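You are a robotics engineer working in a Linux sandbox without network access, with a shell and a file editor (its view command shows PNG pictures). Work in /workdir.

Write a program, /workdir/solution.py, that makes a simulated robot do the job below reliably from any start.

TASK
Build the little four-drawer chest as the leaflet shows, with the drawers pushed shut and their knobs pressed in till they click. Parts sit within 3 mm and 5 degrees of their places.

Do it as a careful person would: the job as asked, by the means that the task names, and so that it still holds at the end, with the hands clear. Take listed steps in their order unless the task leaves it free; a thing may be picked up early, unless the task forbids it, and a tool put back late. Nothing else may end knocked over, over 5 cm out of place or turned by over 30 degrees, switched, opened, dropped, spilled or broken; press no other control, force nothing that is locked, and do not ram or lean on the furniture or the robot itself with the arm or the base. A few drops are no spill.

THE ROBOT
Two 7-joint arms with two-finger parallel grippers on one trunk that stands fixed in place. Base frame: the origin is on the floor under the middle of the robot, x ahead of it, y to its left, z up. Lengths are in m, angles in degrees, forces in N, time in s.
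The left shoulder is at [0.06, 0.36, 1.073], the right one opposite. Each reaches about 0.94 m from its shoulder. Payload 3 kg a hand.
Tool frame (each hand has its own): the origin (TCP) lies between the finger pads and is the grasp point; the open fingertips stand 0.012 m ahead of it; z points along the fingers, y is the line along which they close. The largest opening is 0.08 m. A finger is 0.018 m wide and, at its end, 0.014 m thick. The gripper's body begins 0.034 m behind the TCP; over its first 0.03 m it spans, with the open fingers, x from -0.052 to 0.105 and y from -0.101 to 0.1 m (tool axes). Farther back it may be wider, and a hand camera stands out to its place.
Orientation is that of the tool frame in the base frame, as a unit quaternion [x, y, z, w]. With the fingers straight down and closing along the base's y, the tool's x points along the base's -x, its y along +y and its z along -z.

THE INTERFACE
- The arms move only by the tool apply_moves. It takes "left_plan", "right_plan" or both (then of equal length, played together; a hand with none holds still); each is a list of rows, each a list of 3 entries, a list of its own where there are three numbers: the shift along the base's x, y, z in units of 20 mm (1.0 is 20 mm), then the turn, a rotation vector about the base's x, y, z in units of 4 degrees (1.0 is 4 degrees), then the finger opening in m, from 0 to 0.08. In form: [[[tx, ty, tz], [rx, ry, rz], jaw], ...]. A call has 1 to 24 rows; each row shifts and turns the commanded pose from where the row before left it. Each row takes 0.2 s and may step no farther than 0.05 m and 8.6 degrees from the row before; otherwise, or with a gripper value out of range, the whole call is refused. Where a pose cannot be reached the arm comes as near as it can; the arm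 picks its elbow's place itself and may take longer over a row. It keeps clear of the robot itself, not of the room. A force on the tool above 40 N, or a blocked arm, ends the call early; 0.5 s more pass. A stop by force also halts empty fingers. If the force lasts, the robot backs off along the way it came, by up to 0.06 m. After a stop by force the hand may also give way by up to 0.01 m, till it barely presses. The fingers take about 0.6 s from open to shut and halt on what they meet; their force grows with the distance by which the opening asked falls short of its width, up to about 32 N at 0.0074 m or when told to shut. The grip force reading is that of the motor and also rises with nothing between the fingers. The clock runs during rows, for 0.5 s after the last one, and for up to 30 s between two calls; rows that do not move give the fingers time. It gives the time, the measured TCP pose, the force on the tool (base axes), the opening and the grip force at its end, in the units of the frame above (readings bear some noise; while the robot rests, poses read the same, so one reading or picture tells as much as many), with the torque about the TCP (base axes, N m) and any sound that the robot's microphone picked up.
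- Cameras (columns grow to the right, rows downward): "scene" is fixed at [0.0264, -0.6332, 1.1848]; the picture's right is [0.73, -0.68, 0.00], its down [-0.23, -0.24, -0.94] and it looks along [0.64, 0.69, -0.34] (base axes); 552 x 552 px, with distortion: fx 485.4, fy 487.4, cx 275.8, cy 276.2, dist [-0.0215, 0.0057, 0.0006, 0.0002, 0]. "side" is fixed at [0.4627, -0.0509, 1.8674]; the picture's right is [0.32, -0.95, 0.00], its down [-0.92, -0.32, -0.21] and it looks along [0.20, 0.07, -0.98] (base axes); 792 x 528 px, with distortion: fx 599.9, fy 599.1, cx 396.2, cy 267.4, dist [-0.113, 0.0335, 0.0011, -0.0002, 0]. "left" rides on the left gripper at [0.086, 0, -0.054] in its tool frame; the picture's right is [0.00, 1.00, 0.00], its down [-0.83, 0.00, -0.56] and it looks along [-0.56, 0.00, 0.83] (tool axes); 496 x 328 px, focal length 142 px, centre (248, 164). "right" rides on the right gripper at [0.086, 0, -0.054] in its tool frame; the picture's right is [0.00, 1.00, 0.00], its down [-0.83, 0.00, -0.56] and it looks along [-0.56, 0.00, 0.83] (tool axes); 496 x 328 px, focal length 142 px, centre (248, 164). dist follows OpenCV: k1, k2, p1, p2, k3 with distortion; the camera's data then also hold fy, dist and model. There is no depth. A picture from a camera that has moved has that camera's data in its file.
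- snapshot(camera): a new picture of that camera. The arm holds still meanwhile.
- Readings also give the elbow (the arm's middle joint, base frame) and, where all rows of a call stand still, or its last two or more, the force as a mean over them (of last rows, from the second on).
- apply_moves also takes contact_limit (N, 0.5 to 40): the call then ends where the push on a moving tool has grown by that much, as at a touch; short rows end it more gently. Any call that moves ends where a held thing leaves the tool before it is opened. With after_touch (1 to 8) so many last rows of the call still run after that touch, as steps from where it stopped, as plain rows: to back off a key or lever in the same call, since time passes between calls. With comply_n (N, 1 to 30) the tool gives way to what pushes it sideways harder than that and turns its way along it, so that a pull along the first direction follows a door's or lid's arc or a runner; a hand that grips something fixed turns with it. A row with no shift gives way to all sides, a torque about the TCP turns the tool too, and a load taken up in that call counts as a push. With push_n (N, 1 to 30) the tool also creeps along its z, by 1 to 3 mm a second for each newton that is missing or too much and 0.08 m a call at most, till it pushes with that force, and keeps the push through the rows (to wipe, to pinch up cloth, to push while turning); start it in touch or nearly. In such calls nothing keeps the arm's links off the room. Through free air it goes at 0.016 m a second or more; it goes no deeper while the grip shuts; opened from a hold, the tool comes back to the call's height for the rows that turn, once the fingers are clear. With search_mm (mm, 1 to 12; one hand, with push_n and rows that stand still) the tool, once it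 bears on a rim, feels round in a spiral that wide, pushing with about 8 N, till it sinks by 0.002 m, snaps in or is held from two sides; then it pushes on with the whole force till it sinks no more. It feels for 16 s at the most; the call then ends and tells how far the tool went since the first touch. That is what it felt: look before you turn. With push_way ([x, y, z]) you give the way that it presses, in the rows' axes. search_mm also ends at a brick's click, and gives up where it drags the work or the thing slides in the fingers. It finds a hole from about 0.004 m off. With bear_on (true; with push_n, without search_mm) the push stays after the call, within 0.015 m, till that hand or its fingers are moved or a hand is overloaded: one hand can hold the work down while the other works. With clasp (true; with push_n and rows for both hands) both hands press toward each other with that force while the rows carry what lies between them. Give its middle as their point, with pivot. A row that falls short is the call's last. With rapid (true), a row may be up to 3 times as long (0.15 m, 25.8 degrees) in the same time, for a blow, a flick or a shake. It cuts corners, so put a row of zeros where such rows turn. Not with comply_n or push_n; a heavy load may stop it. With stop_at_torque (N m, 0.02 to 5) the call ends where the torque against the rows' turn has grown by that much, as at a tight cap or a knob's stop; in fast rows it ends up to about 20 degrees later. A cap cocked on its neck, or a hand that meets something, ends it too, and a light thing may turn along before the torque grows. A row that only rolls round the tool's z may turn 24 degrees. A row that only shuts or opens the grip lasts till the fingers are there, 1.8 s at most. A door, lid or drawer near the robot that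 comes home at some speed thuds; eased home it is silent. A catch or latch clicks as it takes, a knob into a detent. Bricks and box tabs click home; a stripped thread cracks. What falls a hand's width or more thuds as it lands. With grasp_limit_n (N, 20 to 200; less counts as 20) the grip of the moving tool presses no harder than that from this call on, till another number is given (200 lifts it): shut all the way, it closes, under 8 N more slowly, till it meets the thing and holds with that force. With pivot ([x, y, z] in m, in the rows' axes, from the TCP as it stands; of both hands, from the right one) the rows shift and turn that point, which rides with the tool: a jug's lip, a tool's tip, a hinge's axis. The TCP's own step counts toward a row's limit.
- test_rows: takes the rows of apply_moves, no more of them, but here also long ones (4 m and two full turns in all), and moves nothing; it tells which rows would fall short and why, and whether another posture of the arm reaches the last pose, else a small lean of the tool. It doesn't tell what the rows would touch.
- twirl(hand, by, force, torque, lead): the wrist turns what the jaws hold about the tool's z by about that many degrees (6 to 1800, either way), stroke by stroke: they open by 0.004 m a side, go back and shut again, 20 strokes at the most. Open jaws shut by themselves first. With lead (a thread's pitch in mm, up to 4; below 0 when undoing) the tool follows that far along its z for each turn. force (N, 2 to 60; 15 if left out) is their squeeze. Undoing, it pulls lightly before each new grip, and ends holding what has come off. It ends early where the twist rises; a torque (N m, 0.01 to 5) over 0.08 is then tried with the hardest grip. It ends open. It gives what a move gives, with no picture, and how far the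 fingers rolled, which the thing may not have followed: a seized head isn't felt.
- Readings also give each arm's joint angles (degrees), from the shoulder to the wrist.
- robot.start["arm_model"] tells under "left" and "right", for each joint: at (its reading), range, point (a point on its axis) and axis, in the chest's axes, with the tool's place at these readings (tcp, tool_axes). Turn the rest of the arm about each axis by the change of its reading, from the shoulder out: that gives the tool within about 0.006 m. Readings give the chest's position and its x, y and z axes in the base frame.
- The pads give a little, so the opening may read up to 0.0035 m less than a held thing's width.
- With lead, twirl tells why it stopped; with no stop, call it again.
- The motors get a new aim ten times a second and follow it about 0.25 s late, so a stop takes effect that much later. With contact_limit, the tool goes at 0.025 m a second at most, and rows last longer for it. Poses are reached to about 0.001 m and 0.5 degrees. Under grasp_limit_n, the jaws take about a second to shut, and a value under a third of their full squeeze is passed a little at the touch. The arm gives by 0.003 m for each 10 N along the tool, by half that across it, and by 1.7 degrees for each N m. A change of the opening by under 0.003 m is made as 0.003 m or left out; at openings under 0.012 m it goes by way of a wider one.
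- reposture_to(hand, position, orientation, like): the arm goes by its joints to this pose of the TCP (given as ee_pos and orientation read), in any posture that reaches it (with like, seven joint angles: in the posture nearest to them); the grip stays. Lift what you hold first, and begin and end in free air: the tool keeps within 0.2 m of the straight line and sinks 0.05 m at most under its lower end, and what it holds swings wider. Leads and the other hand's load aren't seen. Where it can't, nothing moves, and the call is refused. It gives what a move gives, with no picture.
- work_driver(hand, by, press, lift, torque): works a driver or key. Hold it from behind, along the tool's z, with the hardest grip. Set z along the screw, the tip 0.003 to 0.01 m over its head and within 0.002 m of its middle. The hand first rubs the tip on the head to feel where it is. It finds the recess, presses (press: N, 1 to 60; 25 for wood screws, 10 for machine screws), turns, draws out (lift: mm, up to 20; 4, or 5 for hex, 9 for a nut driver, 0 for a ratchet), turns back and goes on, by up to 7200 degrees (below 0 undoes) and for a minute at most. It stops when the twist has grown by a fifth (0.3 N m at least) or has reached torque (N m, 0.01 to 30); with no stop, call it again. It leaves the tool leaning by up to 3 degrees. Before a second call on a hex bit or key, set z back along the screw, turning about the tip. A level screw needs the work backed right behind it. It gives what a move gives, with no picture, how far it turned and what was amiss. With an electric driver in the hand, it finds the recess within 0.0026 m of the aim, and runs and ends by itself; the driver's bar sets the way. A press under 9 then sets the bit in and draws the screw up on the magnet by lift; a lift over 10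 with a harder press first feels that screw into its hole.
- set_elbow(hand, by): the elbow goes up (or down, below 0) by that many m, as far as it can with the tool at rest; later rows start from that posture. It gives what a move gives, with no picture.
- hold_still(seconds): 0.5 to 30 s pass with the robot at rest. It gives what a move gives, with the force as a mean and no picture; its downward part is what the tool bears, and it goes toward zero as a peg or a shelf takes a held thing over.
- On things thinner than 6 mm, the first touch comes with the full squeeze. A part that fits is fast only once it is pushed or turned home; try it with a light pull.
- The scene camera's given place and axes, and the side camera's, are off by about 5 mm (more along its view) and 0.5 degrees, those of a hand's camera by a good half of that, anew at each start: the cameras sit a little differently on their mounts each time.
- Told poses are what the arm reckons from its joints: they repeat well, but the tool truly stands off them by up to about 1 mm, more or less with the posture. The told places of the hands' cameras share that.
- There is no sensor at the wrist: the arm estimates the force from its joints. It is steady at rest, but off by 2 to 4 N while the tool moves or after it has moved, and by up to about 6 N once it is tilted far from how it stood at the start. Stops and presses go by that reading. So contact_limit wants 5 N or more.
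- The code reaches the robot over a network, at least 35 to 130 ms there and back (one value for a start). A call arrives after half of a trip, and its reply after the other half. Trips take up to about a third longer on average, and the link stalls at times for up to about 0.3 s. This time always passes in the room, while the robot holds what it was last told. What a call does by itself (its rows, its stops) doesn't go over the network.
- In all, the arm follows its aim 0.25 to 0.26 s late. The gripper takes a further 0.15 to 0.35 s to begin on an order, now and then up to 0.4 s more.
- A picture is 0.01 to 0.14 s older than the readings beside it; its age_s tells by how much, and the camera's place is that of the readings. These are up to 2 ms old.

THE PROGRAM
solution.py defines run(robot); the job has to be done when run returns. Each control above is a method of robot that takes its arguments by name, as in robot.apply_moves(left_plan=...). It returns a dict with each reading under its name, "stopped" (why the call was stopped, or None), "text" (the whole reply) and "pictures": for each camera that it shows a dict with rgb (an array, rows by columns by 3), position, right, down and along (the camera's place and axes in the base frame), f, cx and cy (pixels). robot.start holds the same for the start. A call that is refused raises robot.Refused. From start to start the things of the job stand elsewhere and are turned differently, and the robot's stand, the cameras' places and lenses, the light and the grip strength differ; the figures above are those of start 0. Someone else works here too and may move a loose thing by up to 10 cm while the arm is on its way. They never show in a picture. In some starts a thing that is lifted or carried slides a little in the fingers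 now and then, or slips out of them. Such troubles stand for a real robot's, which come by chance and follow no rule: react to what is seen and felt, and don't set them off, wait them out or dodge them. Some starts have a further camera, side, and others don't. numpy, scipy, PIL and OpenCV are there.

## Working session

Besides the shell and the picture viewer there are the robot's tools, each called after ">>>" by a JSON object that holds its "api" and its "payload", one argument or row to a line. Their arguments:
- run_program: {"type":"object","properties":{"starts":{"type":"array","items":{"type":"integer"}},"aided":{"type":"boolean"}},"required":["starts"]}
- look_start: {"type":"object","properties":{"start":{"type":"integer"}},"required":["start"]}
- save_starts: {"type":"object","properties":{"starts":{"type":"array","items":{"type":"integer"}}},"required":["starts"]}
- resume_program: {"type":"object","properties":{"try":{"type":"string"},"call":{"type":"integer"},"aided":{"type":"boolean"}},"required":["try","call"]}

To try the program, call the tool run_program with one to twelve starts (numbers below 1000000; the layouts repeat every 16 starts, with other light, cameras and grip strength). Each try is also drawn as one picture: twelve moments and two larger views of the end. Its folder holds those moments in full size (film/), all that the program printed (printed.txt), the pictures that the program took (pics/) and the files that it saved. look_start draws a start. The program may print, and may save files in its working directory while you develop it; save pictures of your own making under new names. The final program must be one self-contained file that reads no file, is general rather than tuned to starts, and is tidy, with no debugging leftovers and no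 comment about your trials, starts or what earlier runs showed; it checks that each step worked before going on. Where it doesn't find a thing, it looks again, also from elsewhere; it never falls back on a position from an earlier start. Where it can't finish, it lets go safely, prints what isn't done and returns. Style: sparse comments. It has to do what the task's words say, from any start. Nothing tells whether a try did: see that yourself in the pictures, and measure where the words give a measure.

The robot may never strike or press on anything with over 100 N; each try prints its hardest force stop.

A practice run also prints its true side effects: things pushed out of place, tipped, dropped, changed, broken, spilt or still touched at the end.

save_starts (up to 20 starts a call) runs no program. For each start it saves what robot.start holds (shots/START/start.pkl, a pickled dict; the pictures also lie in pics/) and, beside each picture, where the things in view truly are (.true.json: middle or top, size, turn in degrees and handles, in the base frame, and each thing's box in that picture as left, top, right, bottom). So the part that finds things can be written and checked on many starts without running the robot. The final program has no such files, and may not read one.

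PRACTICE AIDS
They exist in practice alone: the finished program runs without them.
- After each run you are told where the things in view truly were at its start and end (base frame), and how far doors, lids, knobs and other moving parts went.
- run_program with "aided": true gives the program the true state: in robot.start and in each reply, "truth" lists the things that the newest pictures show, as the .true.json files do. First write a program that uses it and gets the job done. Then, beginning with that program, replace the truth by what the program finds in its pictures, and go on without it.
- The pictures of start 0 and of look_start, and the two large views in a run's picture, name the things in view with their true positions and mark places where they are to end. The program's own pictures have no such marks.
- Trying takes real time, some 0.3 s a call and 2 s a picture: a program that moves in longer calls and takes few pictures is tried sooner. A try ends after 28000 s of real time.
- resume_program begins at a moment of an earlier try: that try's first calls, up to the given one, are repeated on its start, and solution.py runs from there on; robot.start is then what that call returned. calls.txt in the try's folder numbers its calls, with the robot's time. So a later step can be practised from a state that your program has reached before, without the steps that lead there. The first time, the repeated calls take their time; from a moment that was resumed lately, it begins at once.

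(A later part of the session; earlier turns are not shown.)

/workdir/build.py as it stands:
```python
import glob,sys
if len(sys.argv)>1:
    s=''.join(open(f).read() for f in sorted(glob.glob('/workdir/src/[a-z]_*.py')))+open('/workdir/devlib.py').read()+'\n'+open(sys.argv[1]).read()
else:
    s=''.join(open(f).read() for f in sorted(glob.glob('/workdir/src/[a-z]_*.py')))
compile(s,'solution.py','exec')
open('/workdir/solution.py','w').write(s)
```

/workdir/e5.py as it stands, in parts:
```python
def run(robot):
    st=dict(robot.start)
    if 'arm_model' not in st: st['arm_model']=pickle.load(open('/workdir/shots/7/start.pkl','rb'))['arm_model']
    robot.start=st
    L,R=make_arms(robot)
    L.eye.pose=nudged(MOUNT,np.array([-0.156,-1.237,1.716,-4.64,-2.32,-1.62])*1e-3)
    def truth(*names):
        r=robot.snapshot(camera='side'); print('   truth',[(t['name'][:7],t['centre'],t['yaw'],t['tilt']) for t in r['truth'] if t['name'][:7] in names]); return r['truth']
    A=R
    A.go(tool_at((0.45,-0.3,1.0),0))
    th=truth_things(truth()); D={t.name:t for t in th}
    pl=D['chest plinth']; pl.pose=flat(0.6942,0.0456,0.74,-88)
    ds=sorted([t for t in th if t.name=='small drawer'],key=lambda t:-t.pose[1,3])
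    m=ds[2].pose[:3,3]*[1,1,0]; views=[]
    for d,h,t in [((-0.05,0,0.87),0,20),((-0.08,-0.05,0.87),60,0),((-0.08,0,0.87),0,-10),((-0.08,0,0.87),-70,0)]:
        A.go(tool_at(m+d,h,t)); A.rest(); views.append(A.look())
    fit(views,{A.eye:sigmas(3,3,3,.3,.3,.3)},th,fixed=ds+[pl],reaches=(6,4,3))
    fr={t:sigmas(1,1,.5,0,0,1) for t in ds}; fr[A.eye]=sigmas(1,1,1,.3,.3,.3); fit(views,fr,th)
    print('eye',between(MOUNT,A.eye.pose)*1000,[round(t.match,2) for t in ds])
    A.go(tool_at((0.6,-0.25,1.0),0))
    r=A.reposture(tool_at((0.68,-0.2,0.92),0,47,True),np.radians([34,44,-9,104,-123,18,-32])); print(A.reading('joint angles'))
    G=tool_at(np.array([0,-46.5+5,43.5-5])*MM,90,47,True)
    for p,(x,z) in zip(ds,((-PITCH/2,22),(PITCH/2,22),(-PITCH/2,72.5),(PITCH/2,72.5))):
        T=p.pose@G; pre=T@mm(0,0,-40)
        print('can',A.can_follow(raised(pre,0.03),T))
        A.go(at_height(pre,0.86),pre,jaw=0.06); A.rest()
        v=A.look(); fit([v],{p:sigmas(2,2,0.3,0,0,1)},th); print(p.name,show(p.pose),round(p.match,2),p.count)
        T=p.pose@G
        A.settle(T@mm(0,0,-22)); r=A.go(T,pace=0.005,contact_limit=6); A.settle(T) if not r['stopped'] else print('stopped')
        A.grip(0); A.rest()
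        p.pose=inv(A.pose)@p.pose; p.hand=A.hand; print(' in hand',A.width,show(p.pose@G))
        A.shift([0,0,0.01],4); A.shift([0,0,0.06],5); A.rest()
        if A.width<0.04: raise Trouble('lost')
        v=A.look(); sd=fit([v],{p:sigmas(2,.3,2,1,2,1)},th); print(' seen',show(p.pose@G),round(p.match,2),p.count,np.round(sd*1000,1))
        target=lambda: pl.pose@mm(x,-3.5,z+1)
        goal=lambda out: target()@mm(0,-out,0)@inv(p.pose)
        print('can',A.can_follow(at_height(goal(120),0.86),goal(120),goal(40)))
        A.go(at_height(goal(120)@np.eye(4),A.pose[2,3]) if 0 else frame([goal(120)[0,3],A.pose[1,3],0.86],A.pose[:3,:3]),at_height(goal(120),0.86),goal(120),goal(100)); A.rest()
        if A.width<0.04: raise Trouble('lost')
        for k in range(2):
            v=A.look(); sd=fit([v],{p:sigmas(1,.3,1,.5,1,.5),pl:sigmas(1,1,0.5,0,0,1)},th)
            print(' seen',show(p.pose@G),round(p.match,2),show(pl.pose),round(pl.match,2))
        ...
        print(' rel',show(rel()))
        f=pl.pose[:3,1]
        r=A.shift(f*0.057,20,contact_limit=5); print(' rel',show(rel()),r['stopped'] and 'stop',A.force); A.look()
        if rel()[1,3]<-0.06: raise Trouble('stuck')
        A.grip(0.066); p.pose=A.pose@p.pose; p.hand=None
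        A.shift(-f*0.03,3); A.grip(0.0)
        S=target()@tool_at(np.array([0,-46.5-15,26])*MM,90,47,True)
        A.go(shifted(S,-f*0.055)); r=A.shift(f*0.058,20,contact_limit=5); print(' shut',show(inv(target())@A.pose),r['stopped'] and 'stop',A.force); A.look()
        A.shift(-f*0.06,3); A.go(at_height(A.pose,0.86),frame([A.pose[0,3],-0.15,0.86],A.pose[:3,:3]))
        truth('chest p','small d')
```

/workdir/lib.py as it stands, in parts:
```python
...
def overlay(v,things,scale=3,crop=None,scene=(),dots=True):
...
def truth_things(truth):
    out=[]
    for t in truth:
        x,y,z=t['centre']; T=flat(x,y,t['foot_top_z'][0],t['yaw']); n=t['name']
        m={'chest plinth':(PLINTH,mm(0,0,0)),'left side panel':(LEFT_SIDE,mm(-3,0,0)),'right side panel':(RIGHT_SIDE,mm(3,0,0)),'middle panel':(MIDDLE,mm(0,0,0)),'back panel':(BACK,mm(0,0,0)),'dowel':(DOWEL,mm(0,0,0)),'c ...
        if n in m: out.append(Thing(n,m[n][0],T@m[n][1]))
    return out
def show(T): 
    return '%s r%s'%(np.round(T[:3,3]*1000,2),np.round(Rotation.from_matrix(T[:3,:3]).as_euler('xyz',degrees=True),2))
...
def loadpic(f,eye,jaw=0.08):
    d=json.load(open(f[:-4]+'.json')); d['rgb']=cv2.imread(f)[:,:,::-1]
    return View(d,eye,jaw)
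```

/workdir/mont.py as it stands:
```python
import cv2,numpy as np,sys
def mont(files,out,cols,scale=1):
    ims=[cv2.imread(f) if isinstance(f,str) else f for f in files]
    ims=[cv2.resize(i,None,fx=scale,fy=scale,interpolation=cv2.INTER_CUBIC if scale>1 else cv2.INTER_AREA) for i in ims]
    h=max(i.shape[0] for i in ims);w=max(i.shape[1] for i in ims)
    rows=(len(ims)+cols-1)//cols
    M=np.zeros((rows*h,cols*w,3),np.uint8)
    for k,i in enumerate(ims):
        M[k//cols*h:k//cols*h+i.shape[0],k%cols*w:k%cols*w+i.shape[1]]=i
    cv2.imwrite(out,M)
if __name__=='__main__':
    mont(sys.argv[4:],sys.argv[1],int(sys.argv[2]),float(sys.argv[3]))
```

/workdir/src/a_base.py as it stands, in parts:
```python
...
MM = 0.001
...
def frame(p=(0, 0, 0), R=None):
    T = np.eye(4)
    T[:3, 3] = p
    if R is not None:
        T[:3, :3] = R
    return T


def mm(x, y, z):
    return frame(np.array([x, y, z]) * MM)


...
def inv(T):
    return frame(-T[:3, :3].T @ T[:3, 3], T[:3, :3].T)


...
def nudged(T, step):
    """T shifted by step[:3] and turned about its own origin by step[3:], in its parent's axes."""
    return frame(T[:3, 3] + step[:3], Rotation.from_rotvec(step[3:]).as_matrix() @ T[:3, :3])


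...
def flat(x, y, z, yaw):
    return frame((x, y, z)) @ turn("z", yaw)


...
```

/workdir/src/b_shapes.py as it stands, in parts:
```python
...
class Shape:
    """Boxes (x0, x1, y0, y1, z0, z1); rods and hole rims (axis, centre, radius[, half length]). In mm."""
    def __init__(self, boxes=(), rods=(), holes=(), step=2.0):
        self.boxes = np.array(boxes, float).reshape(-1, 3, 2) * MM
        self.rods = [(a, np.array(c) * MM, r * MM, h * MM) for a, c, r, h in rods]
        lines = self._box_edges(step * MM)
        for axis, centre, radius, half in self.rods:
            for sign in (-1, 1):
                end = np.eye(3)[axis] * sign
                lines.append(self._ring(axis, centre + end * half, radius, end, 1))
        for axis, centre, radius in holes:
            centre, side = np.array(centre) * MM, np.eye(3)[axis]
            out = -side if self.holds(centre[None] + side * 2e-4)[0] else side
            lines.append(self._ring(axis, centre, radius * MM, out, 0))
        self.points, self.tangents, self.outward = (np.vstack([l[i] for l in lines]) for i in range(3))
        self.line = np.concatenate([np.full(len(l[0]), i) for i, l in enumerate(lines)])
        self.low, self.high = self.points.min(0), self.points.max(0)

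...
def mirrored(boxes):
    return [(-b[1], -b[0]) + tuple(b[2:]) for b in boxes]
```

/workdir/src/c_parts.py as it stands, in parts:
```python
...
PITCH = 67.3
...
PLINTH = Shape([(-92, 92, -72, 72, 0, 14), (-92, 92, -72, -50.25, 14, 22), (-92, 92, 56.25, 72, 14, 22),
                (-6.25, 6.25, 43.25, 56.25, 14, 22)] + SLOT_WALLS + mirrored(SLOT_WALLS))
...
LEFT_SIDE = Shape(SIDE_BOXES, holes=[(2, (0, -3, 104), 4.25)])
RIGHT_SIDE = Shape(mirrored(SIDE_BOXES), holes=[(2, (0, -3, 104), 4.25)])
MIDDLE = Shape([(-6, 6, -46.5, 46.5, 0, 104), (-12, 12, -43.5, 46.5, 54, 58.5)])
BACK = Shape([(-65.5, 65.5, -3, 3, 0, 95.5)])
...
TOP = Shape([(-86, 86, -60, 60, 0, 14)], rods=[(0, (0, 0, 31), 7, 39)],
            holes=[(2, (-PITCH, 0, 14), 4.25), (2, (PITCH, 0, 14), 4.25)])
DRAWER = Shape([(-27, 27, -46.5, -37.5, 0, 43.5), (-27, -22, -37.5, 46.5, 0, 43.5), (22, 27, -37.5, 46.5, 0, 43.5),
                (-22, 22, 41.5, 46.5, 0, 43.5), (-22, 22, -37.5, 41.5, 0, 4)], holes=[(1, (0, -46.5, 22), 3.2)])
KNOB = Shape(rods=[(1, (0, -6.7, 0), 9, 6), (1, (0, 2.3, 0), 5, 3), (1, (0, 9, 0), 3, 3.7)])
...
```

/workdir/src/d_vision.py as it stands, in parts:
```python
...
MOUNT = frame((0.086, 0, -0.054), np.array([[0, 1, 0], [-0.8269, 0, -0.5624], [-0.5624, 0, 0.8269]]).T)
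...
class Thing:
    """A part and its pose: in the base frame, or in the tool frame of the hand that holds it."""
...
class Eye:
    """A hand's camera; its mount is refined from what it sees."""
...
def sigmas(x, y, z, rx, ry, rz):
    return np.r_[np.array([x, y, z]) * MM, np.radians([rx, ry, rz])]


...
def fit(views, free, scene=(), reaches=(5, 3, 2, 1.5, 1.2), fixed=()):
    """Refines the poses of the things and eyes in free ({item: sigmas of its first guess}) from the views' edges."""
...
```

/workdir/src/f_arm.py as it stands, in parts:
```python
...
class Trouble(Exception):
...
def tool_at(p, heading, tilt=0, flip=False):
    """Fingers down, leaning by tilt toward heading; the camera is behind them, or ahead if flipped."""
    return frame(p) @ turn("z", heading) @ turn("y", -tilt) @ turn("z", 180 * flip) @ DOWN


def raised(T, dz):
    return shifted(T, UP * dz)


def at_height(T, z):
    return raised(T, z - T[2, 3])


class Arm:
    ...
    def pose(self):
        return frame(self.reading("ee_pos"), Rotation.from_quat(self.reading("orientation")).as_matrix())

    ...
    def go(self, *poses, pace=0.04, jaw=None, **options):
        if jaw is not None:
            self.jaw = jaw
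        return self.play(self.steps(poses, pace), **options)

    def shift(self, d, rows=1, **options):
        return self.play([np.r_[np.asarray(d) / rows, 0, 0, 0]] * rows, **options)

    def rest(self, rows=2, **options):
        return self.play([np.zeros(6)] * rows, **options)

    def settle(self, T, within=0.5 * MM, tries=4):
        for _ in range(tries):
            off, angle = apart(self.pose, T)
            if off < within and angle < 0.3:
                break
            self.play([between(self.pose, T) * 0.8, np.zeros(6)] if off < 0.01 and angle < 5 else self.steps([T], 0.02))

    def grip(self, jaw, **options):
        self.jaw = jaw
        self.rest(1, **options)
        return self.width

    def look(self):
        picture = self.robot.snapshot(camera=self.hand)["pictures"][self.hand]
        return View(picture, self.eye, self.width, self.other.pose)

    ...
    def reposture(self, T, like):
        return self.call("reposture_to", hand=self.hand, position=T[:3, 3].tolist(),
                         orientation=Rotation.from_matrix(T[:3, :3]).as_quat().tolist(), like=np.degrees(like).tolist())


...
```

View /workdir/v/a.png

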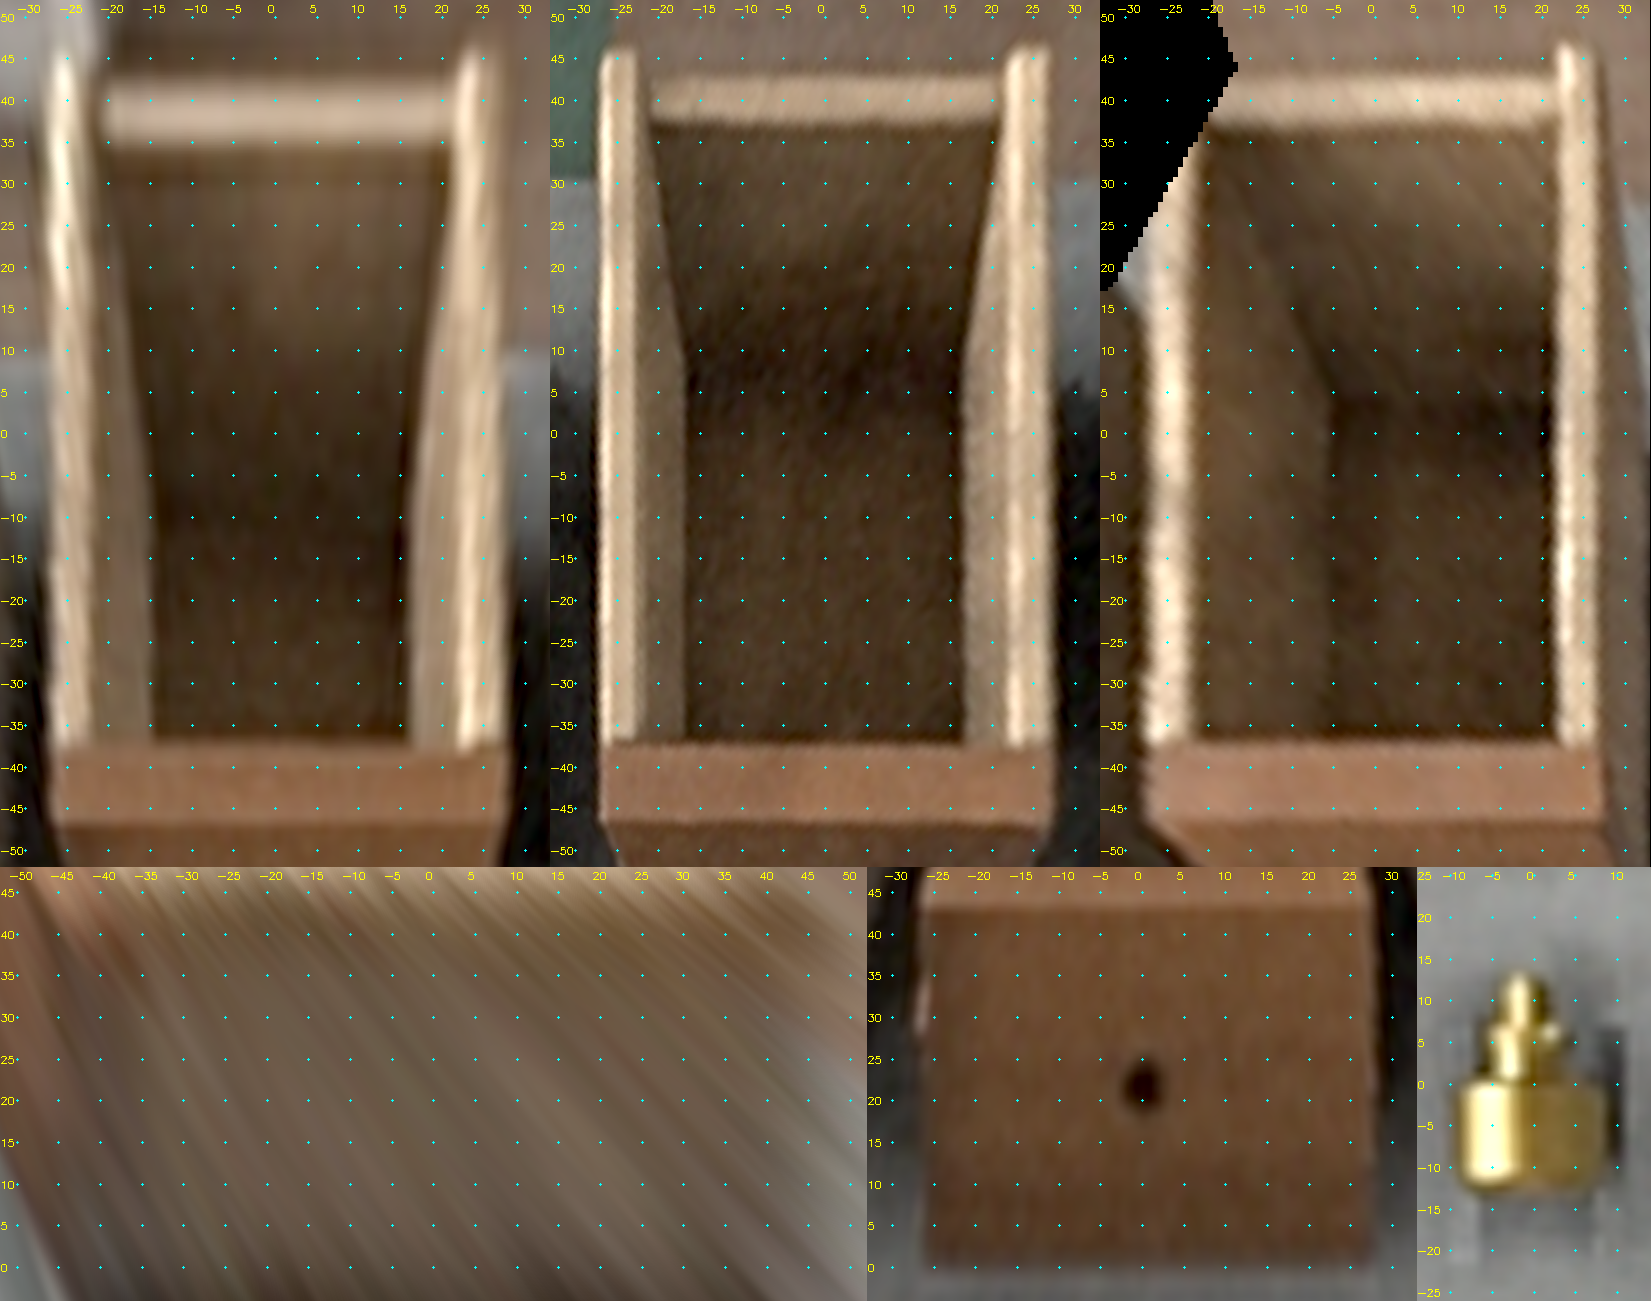

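```bash
cd /workdir; python3 - <<'E'
s=open('src/c_parts.py').read()
i=s.index('DRAWER ='); j=s.index('KNOB =')
s=s[:i]+'''DRAWER_WALL = [(22.5, 27, -37.5, 46.5, 0, 43.5)]
DRAWER = Shape([(-27, 27, -46.5, -37.5, 0, 43.5), (-22.5, 22.5, 42, 46.5, 0, 40.5), (-22.5, 22.5, -37.5, 42, 0, 4)]
               + DRAWER_WALL + mirrored(DRAWER_WALL), holes=[(1, (0, -46.5, 22), 3)])
'''+s[j:]
open('src/c_parts.py','w').write(s)
s=open('e5.py').read()
s=s.replace("for p,(x,z) in zip(ds,","for p,(x,z) in zip(ds[1:],").replace("fit(views,{A.eye:sigmas(3,3,3,.3,.3,.3)},th,fixed=ds+[pl],reaches=(6,4,3))","A.eye.pose=nudged(MOUNT,np.array([-5.8,-0.9,0.9,0,2.3,-6.3])*1e-3)")
s=s.replace("A.reposture(tool_at((0.68,-0.2,0.92)","A.reposture(tool_at((0.68,-0.25,0.92)").replace("frame([A.pose[0,3],-0.15,0.86]","frame([A.pose[0,3],-0.25,0.86]")
open('e5.py','w').write(s)
E
python3 build.py e5.py
```

```text
(no output)
```

>>> {"api": "resume_program", "payload": {
  "try": "013_start7",
  "call": 304,
  "aided": true
}}

```text
start 7: the program crashed; ended at 465 s after 76 calls; force stops 0; side effects: none; picture: runs/015_start7/film.png
truly, at the start (base frame, m): chest plinth middle [0.825, 0.044, 0.751], turned -88.0 degrees; left side panel middle [0.68, 0.422, 0.801], turned -90.0 degrees; right side panel middle [0.68, 0.298, 0.801], turned -90.0 degrees; middle panel middle [0.677, 0.36, 0.801], turned -90.0 degrees; back panel middle [0.692, 0.22, 0.797], turned 0.0 degrees; dowel middle [0.774, 0.16, 0.755], turned 43.0 degrees; dowel middle [0.686, 0.199, 0.764], turned -132.0 degrees; chest top middle [0.872, 0.327, 0.768], turned 174.0 degrees; small drawer middle [0.832, -0.121, 0.771], turned -90.0 degrees; small drawer middle [0.832, -0.194, 0.771],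 turned -90.0 degrees; small drawer middle [0.832, -0.267, 0.771], turned -90.0 degrees; small drawer middle [0.832, -0.34, 0.771], turned -90.0 degrees; drawer knob middle [0.706, -0.12, 0.758], turned -90.0 degrees; drawer knob middle [0.706, -0.193, 0.758], turned -90.0 degrees; drawer knob middle [0.706, -0.266, 0.758], turned -90.0 degrees; drawer knob middle [0.706, -0.339, 0.758], turned -90.0 degrees
truly, at the end (base frame, m): chest plinth middle [0.695, 0.046, 0.751], turned -88.0 degrees; left side panel middle [0.696, 0.11, 0.806], turned -88.0 degrees; right side panel middle [0.7, -0.019, 0.806], turned -88.0 degrees; middle panel middle [0.691, 0.045, 0.806], turned -88.0 degrees; back panel middle [0.742, 0.047, 0.81], turned -88.0 degrees; chest top middle [0.696, 0.046, 0.877], turned 92.0 degrees; small drawer middle [0.832, -0.12, 0.771], turned -90.0 degrees; small drawer middle [0.692, 0.079, 0.784], turned -88.0 degrees; small drawer middle [0.826, -0.267, 0.771], turned -89.0 degrees; small drawer middle [0.835, -0.342, 0.771], turned -90.0 degrees; drawer knob middle [0.706, -0.12, 0.758], turned -90.0 degrees; drawer knob middle [0.706, -0.193, 0.758], turned -90.0 degrees; drawer knob middle [0.706, -0.266, 0.758], turned -90.0 degrees; drawer knob middle [0.706, -0.339, 0.758], turned -90.0 degrees; drawer board middle [0.785, -0.23, 0.746], turned -90.0 degrees; sample box lid flap middle [0.775, -0.22, 0.611], turned to 0.0 degrees (shut 90.0, open 0.0)
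truly, parts that move: sample box lid flap turns from 90 (shut) to 0 (open) degrees: 0 at the start, 0 to 0 on the way, 0 at the end; sample box right side turns from 90 (shut) to 0 (open) degrees: 0 at the start, 0 to 0 on the way, 0 at the end; sample box right back ear turns from 90 (shut) to 0 (open) degrees: 0 at the start, 0 to 0 on the way, 0 at the end
   truth []
eye [-5.42188379 -0.93022493  0.87897445 -1.38216717  0.55454798 -4.85212925] [np.float64(0.91), np.float64(0.9), np.float64(0.95), np.float64(0.91)]
[  16.7   22.8  -10.8  113.4 -141.1    3.1  -31.3]
can True
small drawer [ 831.3 -193.   748. ] r[ -0.   -0.  -89.8] 0.79 377
 in hand 0.054 [ 0.3  0.3 -0. ] r[ 0.1 -0.   0.2]
 seen [-1.  -0.7 -0.2] r[-0.7  0.5 -0.1] 0.86 444 [[0.1 0.1 0.1 2.7 3.6 2.7]]
can True
 seen [-0.6 -0.8 -0.4] r[-0.8  0.7 -0.3] 0.84 [694.2  45.5 739.1] r[  0.   0. -88.] 0.94
 seen [-0.5 -0.9 -0.5] r[-0.9  0.6 -0.4] 0.84 [694.2  45.5 739.1] r[  0.    0.  -88.1] 0.92
 rel [ -0.1 -96.7  -0.1] r[-0.1  0.1 -0. ]
 rel [ -0.2 -40.4  -0.7] r[-0.2  0.1 -0. ] None [-1.7  0.1 -1.8]
 shut [ -0.3 -59.7  26.1] r[179.9 -46.9  90. ] None [-3.8 -0.9 -0.7]
   truth [('chest p', [0.695, 0.046, 0.751], -88.0, 0), ('small d', [0.832, -0.12, 0.771], -90.0, 90), ('small d', [0.692, 0.079, 0.784], -88.0, 90), ('small d', [0.832, -0.268, 0.771], -89.0, 90), ('small d', [0.832, -0.339, 0.771], -90.0, 90)]
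can True
small drawer [ 831.7 -267.   748. ] r[ -0.   -0.  -89.3] 0.88 377
 in hand 0.054 [-0.   0.3 -0.2] r[ 0.1 -0.2  0. ]
Traceback (most recent call last):
  File "solution.py", line 579, in run
    if A.width<0.04: raise Trouble('lost')
                     ^^^^^^^^^^^^^^^^^^^^^
<run_path>.Trouble: lost
```

```bash
cd /workdir; tail -32 runs/015_start7/trace.txt | cut -c1-300
```

```text
420.2 r apply n2  [551.9  74.5 800.9] r[-179.1  -46.6    1.6] F[-0.5  0.1 -0.8] w0.0540 
421.1 r apply n2  [552.1  72.9 800.3] r[-179.   -46.6    2.1] F[-0.3  0.1 -1.3] w0.0540 
422.1 r apply n2  [551.7  73.8 801.1] r[-179.1  -46.1    1.6] F[ 0.1  0.3 -0.9] w0.0540 
423.0 r apply n2  [551.6  73.8 801. ] r[-178.9  -46.2    1.5] F[ 0.4  0.3 -0.7] w0.0540 
424.1 r apply n2  [552.2  73.  800.1] r[-178.5  -46.7    1.2] F[ 0.4  0.8 -0.5] w0.0540 
425.0 r apply n2  [551.6  73.8 800. ] r[-178.6  -46.7    1.2] F[ 0.4  0.7 -1.7] w0.0540 
426.0 r apply n2  [551.9  73.5 801.2] r[-178.4  -46.1    1.6] F[-0.3  0.3 -1.4] w0.0540 
426.9 r apply n2  [551.7  73.4 800.3] r[-179.1  -46.5    1.6] F[-0.3  1.2  0. ] w0.0540 
427.9 r apply n2  [552.4  73.6 800.5] r[-178.5  -46.3    1.2] F[ 0.9  0.6 -1.4] w0.0540 
428.8 r apply n2  [552.3  73.6 800.5] r[-178.5  -46.3    1.2] F[ 0.9  0.4 -1.3] w0.0540 
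433.4 r apply n20 {'contact_limit': 5} [608.7  75.6 800. ] r[-178.5  -46.2    1.2] F[-1.7  0.1 -1.8] w0.0540 
435.0 r apply n1  [608.6  75.7 801. ] r[-178.5  -46.2    1.2] F[-0.2  0.4 -1.5] w0.0660 
436.1 r apply n3  [577.8  74.4 800.5] r[-178.5  -46.3    1.2] F[ 0.   0.5 -0.2] w0.0660 
437.6 r apply n1  [578.1  74.3 800.6] r[-178.5  -46.2    1.2] F[-0.1  0.6 -0.2] w0.0000 
438.4 r apply n1  [573.2  75.4 788.5] r[179.8 -47.    1.8] F[ 0.1  0.5 -0.8] w0.0000 
442.9 r apply n20 {'contact_limit': 5} [629.9  77.3 788.2] r[179.9 -46.9   1.9] F[-3.8 -0.9 -0.7] w0.0000 
444.1 r apply n3  [571.9  75.  788.6] r[179.9 -47.    1.9] F[ 0.7  0.8 -0.1] w0.0000 
447.7 r apply n15  [ 571.  -249.7  858.8] r[180.  -46.9   1.8] F[-0.2  1.5 -0.7] w0.0000 
450.5 r apply n11  [ 760.7 -266.4  814.3] r[-179.9  -47.2    0.6] F[0.4 0.7 0.3] w0.0600 
451.5 r apply n2  [ 760.6 -266.3  814.5] r[-179.9  -47.2    0.6] F[0.5 0.6 0.2] w0.0600 
452.3 r apply n1  [ 774.3 -267.6  802.1] r[179.9 -47.2   0.8] F[-0.4  0.4 -0.9] w0.0600 
453.3 r apply n2  [ 774.1 -267.7  800.9] r[179.8 -46.7   0.9] F[ 0.1 -0.2 -0.5] w0.0600 
454.2 r apply n2  [ 774.  -267.7  801.8] r[-179.9  -47.2    0.7] F[ 0.   0.3 -0.9] w0.0600 
456.2 r apply n7 {'contact_limit': 6} [ 789.5 -267.3  787.6] r[179.9 -47.2   0.8] F[-1.7  0.7  0.6] w0.0598 
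457.1 r apply n2  [ 791.  -268.1  785.3] r[-179.9  -47.2    0.7] F[ 0.3  0.3 -0.3] w0.0600 
458.1 r apply n2  [ 790.5 -267.   786.5] r[179.8 -46.7   0.9] F[ 0.7  0.2 -1.6] w0.0600 
459.0 r apply n2  [ 790.3 -267.4  786.3] r[179.9 -47.2   0.8] F[-0.1  0.3 -1.1] w0.0600 
460.6 r apply n1  [ 790.4 -267.2  786.4] r[179.9 -47.2   0.8] F[-0.1  0.3 -1.2] w0.0540 
461.6 r apply n2  [ 790.4 -267.2  786.4] r[179.9 -47.2   0.8] F[-0.1  0.3 -1.2] w0.0540 
462.9 r apply n4  [ 790.2 -268.   796.1] r[180.  -47.1   0.6] F[ 0.1  0.  -2.6] w0.0540 
464.5 r apply n5  [ 790.1 -267.3  849.2] r[-179.7  -46.7    0.5] F[ 0.7  0.4 -1.7] w0.0000 stopped in row 5 (right hand): the held thing left the tool; the commanded pose is now the measured one
465.5 r apply n2  [ 790.2 -267.3  849.1] r[-179.9  -46.7    0.6] F[ 0.5  0.7 -1.8] w0.0000 
```

```bash
cd /workdir
tail -1 runs/015_start7/calls.txt
python3 - <<'E'
s=open('/workdir/e5.py').read()
i=s.index("    A.go(tool_at((0.45")
s=s[:i]+'''
    A.eye.pose=nudged(MOUNT,np.array([-5.42,-0.93,0.88,-1.38,0.55,-4.85])*1e-3)
    th=truth_things(truth()); D={t.name:t for t in th}
    pl=D['chest plinth']; pl.pose=flat(0.695,0.0456,0.74,-88)
    th=[t for t in th if t.name!='drawer knob']
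    p=Thing('knob',KNOB,flat(0.7064,-0.2665,0.758,-90))
    G=tool_at(np.array([0,-11,9.3])*MM,90,47,True)
    T=p.pose@G
    A.go(raised(A.pose,0.02),at_height(T,0.86),raised(T,0.03),jaw=0.03); A.rest()
    v=A.look(); fit([v],{p:sigmas(2,2,0.1,0,0,1)},th); print(p.name,show(p.pose),round(p.match,2),p.count)
    T=p.pose@G
    A.settle(raised(T,0.008)); r=A.go(T,pace=0.003,contact_limit=6); A.settle(T) if not r['stopped'] else print('stopped')
    A.grip(0); A.rest()
    p.pose=inv(A.pose)@p.pose; p.hand=A.hand; print(' in hand',A.width,show(p.pose@G))
    A.shift([0,0,0.01],4); A.shift([0,0,0.02],5); A.rest()
    if A.width<0.01: raise Trouble('lost')
    v=A.look(); sd=fit([v],{p:sigmas(1,.3,1,.5,3,.5)},th); print(' seen',show(p.pose@G),round(p.match,2),p.count,np.round(sd*1000,1))
    d=Thing('d',DRAWER,pl.pose@mm(-PITCH/2,-2.5,22))
    target=lambda: d.pose@mm(0,-46.5-5.5,22)
    goal=lambda out: target()@mm(0,-out,0)@inv(p.pose)
    A.go(frame([goal(60)[0,3],A.pose[1,3],0.80],A.pose[:3,:3]),goal(60),goal(40),pace=0.02); A.rest()
    if A.width<0.01: raise Trouble('lost')
    v=A.look(); sd=fit([v],{p:sigmas(1,.3,1,.5,2,.5),pl:sigmas(1,1,0.1,0,0,1),d:sigmas(1,.5,.1,0,0,.5)},th)
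    print(' seen',show(p.pose@G),round(p.match,2),show(pl.pose),round(pl.match,2),show(d.pose),d.match)
    A.go(goal(10)); A.settle(goal(10),0.3*MM,6); A.look()
    rel=lambda: inv(target())@A.pose@p.pose
    print(' rel',show(rel()))
    f=pl.pose[:3,1]
    for k in range(9):
        r=A.shift(f*0.002,3); A.rest(); print(' rel',show(rel()),A.force, [ (t['centre']) for t in robot.snapshot(camera='side')['truth'] if t['name']=='chest plinth'],'click' in r['text'])
    A.look()
'''
open('/workdir/e6.py','w').write(s)
E
python3 build.py e6.py
```

```text
380 465.5 s apply_moves
```

>>> {"api": "resume_program", "payload": {
  "try": "015_start7",
  "call": 380,
  "aided": true
}}

```text
start 7: the program crashed; ended at 465 s after 1 calls; force stops 0; side effects: cc drawer2 is still touched; picture: runs/016_start7/film.png
truly, at the start (base frame, m): chest plinth middle [0.825, 0.044, 0.751], turned -88.0 degrees; left side panel middle [0.68, 0.422, 0.801], turned -90.0 degrees; right side panel middle [0.68, 0.298, 0.801], turned -90.0 degrees; middle panel middle [0.677, 0.36, 0.801], turned -90.0 degrees; back panel middle [0.692, 0.22, 0.797], turned 0.0 degrees; dowel middle [0.774, 0.16, 0.755], turned 43.0 degrees; dowel middle [0.686, 0.199, 0.764], turned -132.0 degrees; chest top middle [0.872, 0.327, 0.768], turned 174.0 degrees; small drawer middle [0.832, -0.121, 0.771], turned -90.0 degrees; small drawer middle [0.832, -0.194, 0.771], turned -90.0 degrees; small drawer middle [0.832, -0.267, 0.771], turned -90.0 degrees; small drawer middle [0.832, -0.34, 0.771], turned -90.0 degrees; drawer knob middle [0.706, -0.12, 0.758], turned -90.0 degrees; drawer knob middle [0.706, -0.193, 0.758], turned -90.0 degrees; drawer knob middle [0.706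, -0.266, 0.758], turned -90.0 degrees; drawer knob middle [0.706, -0.339, 0.758], turned -90.0 degrees
truly, at the end (base frame, m): chest plinth middle [0.695, 0.046, 0.751], turned -88.0 degrees; left side panel middle [0.696, 0.11, 0.806], turned -88.0 degrees; right side panel middle [0.7, -0.019, 0.806], turned -88.0 degrees; middle panel middle [0.691, 0.045, 0.806], turned -88.0 degrees; back panel middle [0.742, 0.047, 0.81], turned -88.0 degrees; chest top middle [0.696, 0.046, 0.877], turned 92.0 degrees; small drawer middle [0.832, -0.12, 0.771], turned -90.0 degrees; small drawer middle [0.692, 0.079, 0.784], turned -88.0 degrees; small drawer middle [0.832, -0.268, 0.841], turned -90.0 degrees; small drawer middle [0.835, -0.342, 0.771], turned -90.0 degrees; drawer knob middle [0.706, -0.12, 0.758], turned -90.0 degrees; drawer knob middle [0.706, -0.193, 0.758], turned -90.0 degrees; drawer knob middle [0.706, -0.266, 0.758], turned -90.0 degrees; drawer knob middle [0.706, -0.339, 0.758], turned -90.0 degrees; drawer board middle [0.785, -0.23, 0.746], turned -90.0 degrees; sample box lid flap middle [0.775, -0.22, 0.611], turned to 0.0 degrees (shut 90.0, open 0.0)
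truly, parts that move: sample box lid flap turns from 90 (shut) to 0 (open) degrees: 0 at the start, 0 to 0 on the way, 0 at the end; sample box right side turns from 90 (shut) to 0 (open) degrees: 0 at the start, 0 to 0 on the way, 0 at the end; sample box right back ear turns from 90 (shut) to 0 (open) degrees: 0 at the start, 0 to 0 on the way, 0 at the end
   truth []
Traceback (most recent call last):
  File "solution.py", line 558, in run
    th=truth_things(truth()); D={t.name:t for t in th}
  File "solution.py", line 528, in truth_things
    x,y,z=t['centre']; T=flat(x,y,t['foot_top_z'][0],t['yaw']); n=t['name']
                                  ~^^^^^^^^^^^^^^
KeyError: 'foot_top_z'
```

```bash
cd /workdir; sed -i "s/    for t in truth:/    for t in [t for t in truth if 'foot_top_z' in t]:/" devlib.py lib.py
python3 - <<'E'
s5=open('/workdir/e5.py').read(); s=open('/workdir/e6.py').read()
body=s5[s5.index("        v=A.look(); sd=fit([v],{p:sigmas(2,.3,2,1,2,1)}"):]
pre='''    if A.width>0.04:
        A.jaw=0; G=tool_at(np.array([0,-46.5+5,43.5-5])*MM,90,47,True); p=Thing('d',DRAWER,inv(G)); p.hand='right'; x,z=-PITCH/2,72.5
        th=[t for t in th if t.pose[2,3]<0.8 or t.name!='small drawer']
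'''
s=s.replace("    th=[t for t in th if t.name!='drawer knob']\n",pre+body+"    th=[t for t in th if t.name!='drawer knob']\n")
s=s.replace("A.go(raised(A.pose,0.02),at_height(T,0.86)","A.go(at_height(T,0.86)")
open('/workdir/e6.py','w').write(s)
E
python3 build.py e6.py
```

```text
(no output)
```

>>> {"api": "resume_program", "payload": {
  "try": "015_start7",
  "call": 380,
  "aided": true
}}

```text
start 7: the program crashed; ended at 486 s after 21 calls; force stops 0; side effects: cc drawer2 is still touched; picture: runs/017_start7/film.png
truly, at the start (base frame, m): chest plinth middle [0.825, 0.044, 0.751], turned -88.0 degrees; left side panel middle [0.68, 0.422, 0.801], turned -90.0 degrees; right side panel middle [0.68, 0.298, 0.801], turned -90.0 degrees; middle panel middle [0.677, 0.36, 0.801], turned -90.0 degrees; back panel middle [0.692, 0.22, 0.797], turned 0.0 degrees; dowel middle [0.774, 0.16, 0.755], turned 43.0 degrees; dowel middle [0.686, 0.199, 0.764], turned -132.0 degrees; chest top middle [0.872, 0.327, 0.768], turned 174.0 degrees; small drawer middle [0.832, -0.121, 0.771], turned -90.0 degrees; small drawer middle [0.832, -0.194, 0.771], turned -90.0 degrees; small drawer middle [0.832, -0.267, 0.771], turned -90.0 degrees; small drawer middle [0.832, -0.34, 0.771], turned -90.0 degrees; drawer knob middle [0.706, -0.12, 0.758], turned -90.0 degrees; drawer knob middle [0.706, -0.193, 0.758], turned -90.0 degrees; drawer knob middle [0.706, -0.266, 0.758], turned -90.0 degrees; drawer knob middle [0.706, -0.339, 0.758], turned -90.0 degrees
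truly, at the end (base frame, m): chest plinth middle [0.712, 0.046, 0.751], turned -89.0 degrees; left side panel middle [0.715, 0.111, 0.806], turned -89.0 degrees; right side panel middle [0.717, -0.018, 0.806], turned -89.0 degrees; middle panel middle [0.709, 0.046, 0.806], turned -89.0 degrees; dowel middle [0.711, 0.114, 0.859], turned 33.0 degrees; dowel middle [0.713, -0.021, 0.859], turned -123.0 degrees; chest top middle [0.712, 0.046, 0.877], turned 91.0 degrees; small drawer middle [0.832, -0.12, 0.771], turned -90.0 degrees; small drawer middle [0.71, 0.08, 0.784], turned -89.0 degrees; small drawer middle [0.615, 0.071, 0.836], turned -87.0 degrees; small drawer middle [0.835, -0.342, 0.771], turned -90.0 degrees; drawer knob middle [0.706, -0.12, 0.758], turned -90.0 degrees; drawer knob middle [0.706, -0.193, 0.758], turned -90.0 degrees; drawer knob middle [0.706, -0.266, 0.758], turned -90.0 degrees; drawer knob middle [0.706, -0.339, 0.758], turned -90.0 degrees; sample box right side middle [0.644, 0.129, 0.611], turned to 0.0 degrees (shut 90.0, open 0.0)
truly, parts that move: sample box lid flap turns from 90 (shut) to 0 (open) degrees: 0 at the start, 0 to 0 on the way, 0 at the end; sample box right side turns from 90 (shut) to 0 (open) degrees: 0 at the start, 0 to 0 on the way, 0 at the end; sample box right back ear turns from 90 (shut) to 0 (open) degrees: 0 at the start, 0 to 0 on the way, 0 at the end; sample box right front ear turns from 90 (shut) to 0 (open) degrees: -0 at the start, -0 to -0 on the way, -0 at the end
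   truth []
 seen [-0.9 -0.7 -0. ] r[-0.7  0.2 -0.4] 0.89 444 [[0.1 0.1 0.1 2.6 3.3 2.7]]
can True
 seen [-0.9 -0.7 -0.1] r[-0.8  0.4 -0.5] 0.87 [693.5  43.  739.7] r[  0.    0.  -87.7] 0.66
 seen [-0.6 -0.8 -0.3] r[-0.9  0.3 -0.7] 0.85 [693.5  41.4 739.6] r[  0.    0.  -86.9] 0.72
 rel [  0.4 -97.    0.3] r[ 0.2 -0.3 -0.3]
 rel [ -0.4 -74.2   0.4] r[ 0.3 -0.2 -0.3] stop [-2.7 -0.3 -1.4]
Traceback (most recent call last):
  File "solution.py", line 577, in run
    if rel()[1,3]<-0.06: raise Trouble('stuck')
                         ^^^^^^^^^^^^^^^^^^^^^^
<run_path>.Trouble: stuck
```

```bash
cd /workdir; cat > t11.py <<'E'
from lib import *
import glob
eye=Eye('right'); eye.pose=nudged(MOUNT,np.array([-5.42,-0.93,0.88,-1.38,0.55,-4.85])*1e-3); fs=sorted(glob.glob('runs/017_start7/pics/*_right.png'))
views=[loadpic(f,eye,0.054) for f in fs[1:3]]
P=flat(0.6945,0.0456,0.74,-88)
th=[Thing('p',PLINTH,P),Thing('t',TOP,P@mm(0,0,118)),Thing('l',LEFT_SIDE,P@mm(-PITCH,3,14)),Thing('l',RIGHT_SIDE,P@mm(PITCH,3,14)),Thing('l',MIDDLE,P@mm(0,-3.5,14)),Thing('d',DRAWER,P@mm(-PITCH/2,-2.5,22))]
p=Thing('d',DRAWER,inv(tool_at(np.array([0,-46.5+5,43.5-5])*MM,90,47,True))); p.hand='right'
mont([overlay(v,th+[p],4,(100,400,0,290)) for v in views],'v/a.png',2,1)
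E
python3 t11.py
```

```text
(no output)
```

View /workdir/v/a.png

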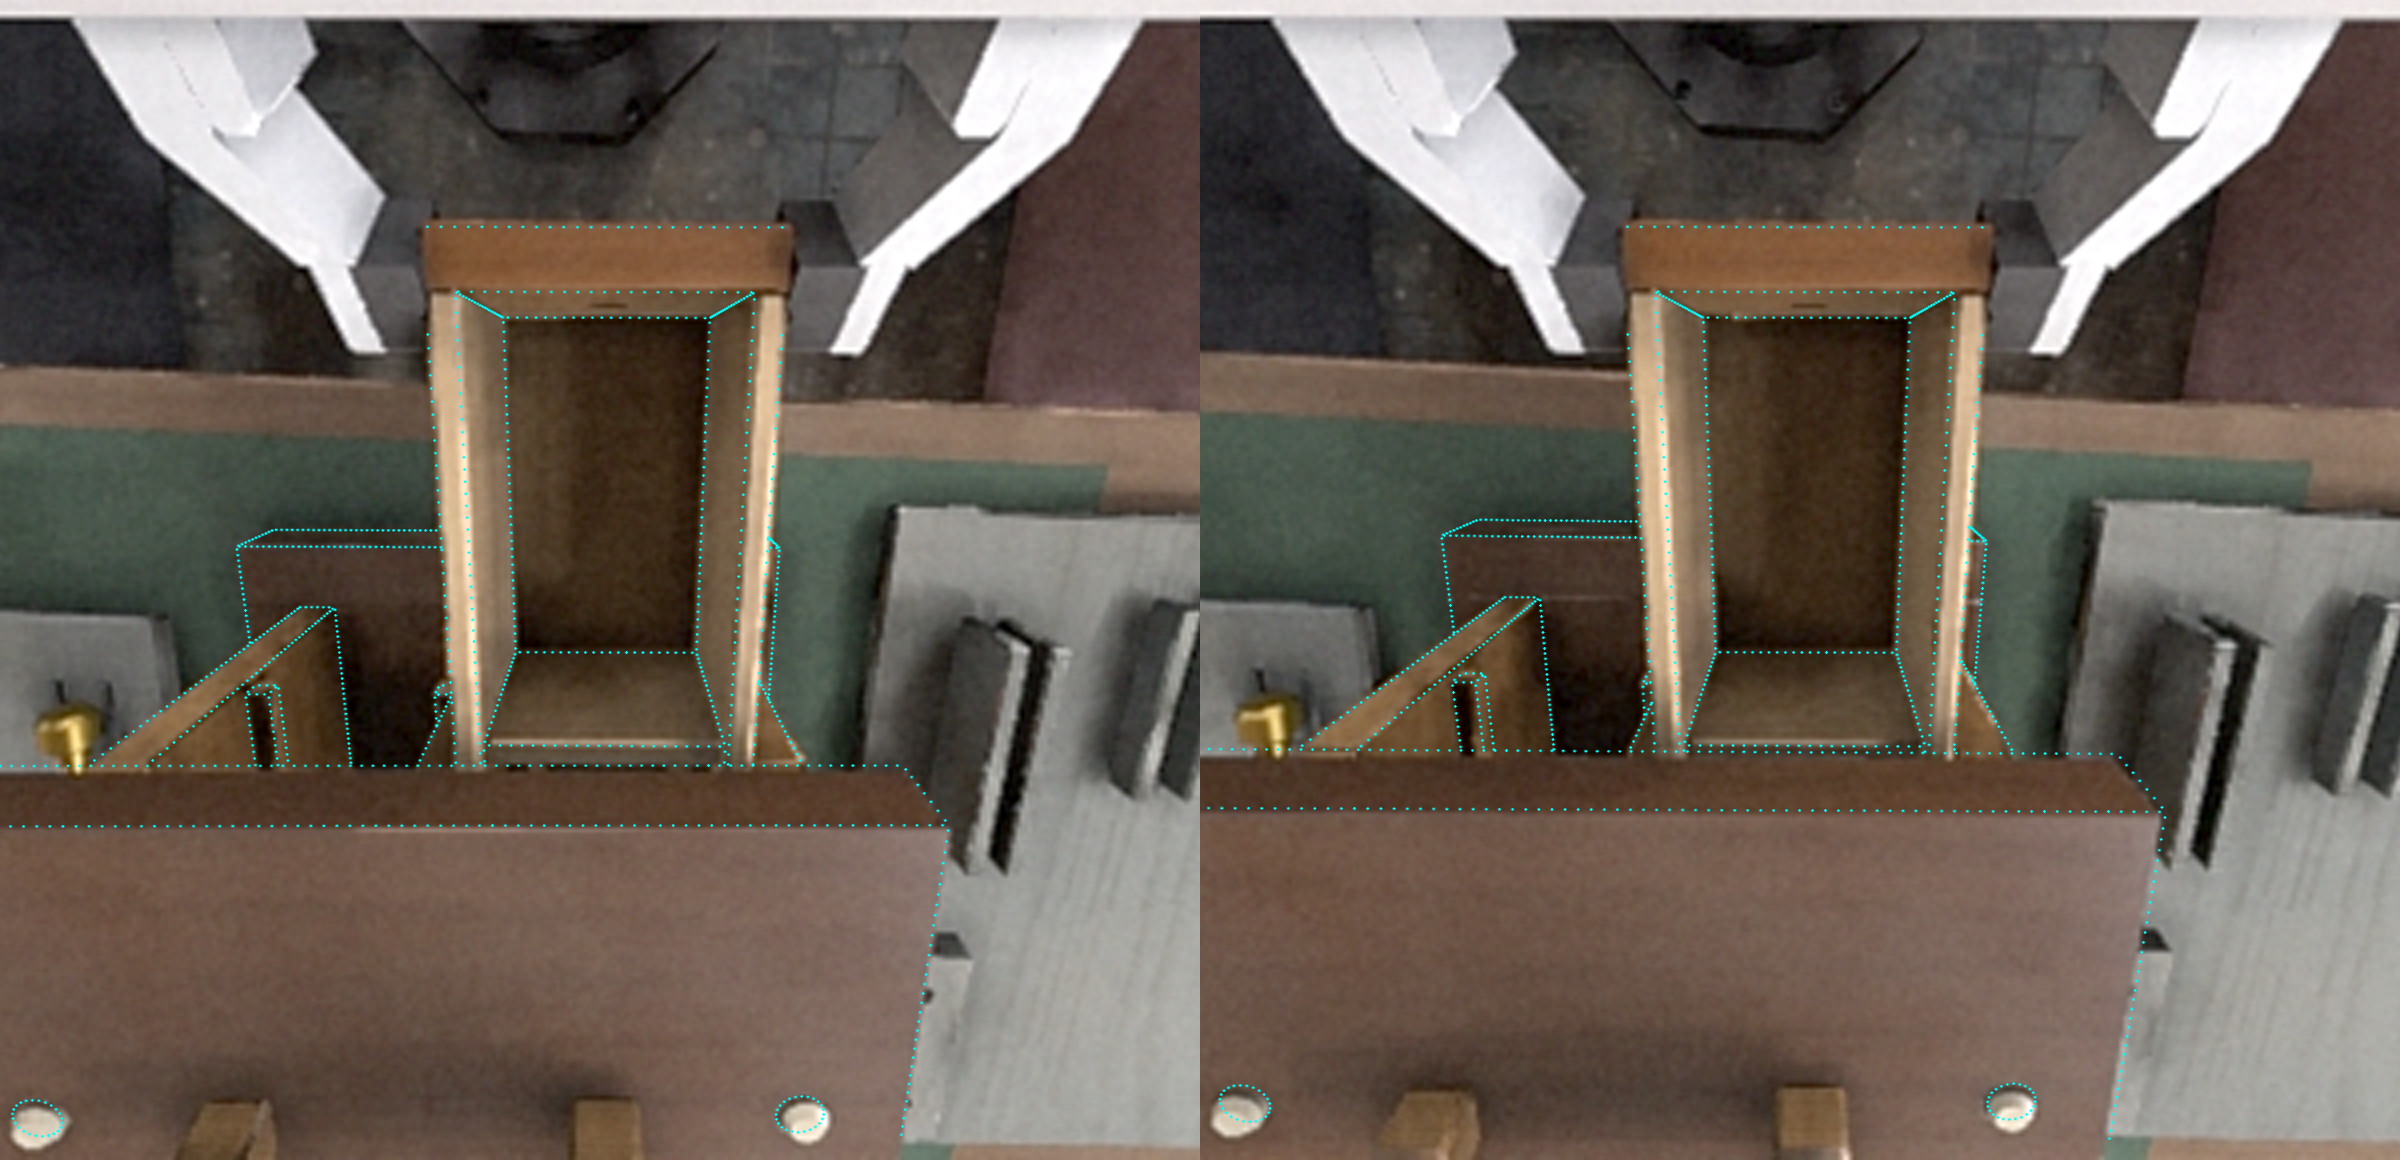

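```bash
cd /workdir; python3 - <<'E'
s=open('src/b_shapes.py').read()
s=s.replace('''        self.boxes = np.array(boxes, float)''','''        self.given = (list(boxes), list(rods), list(holes))
        self.boxes = np.array(boxes, float)''')
s+='''

def joined(members):
    """One shape of several, each given with its place in mm."""
    boxes, rods, holes = [], [], []
    for shape, place in members:
        boxes += [np.add(box, np.repeat(place, 2)) for box in shape.given[0]]
        rods += [(rod[0], np.add(rod[1], place), *rod[2:]) for rod in shape.given[1]]
        holes += [(hole[0], np.add(hole[1], place), hole[2]) for hole in shape.given[2]]
    return Shape(boxes, rods, holes)
'''
open('src/b_shapes.py','w').write(s)
s=open('e6.py').read()
s=s.replace("    if A.width>0.04:","""    pl.shape=joined([(PLINTH,(0,0,0)),(LEFT_SIDE,(-PITCH,3,14)),(RIGHT_SIDE,(PITCH,3,14)),(MIDDLE,(0,-3.5,14)),(BACK,(0,47.3,22)),(TOP,(0,0,118))])
    th=[t for t in th if t.name in('chest plinth','small drawer','drawer knob')]
    if A.width>0.04:""")
open('e6.py','w').write(s)
E
python3 build.py e6.py
```

```text
(no output)
```

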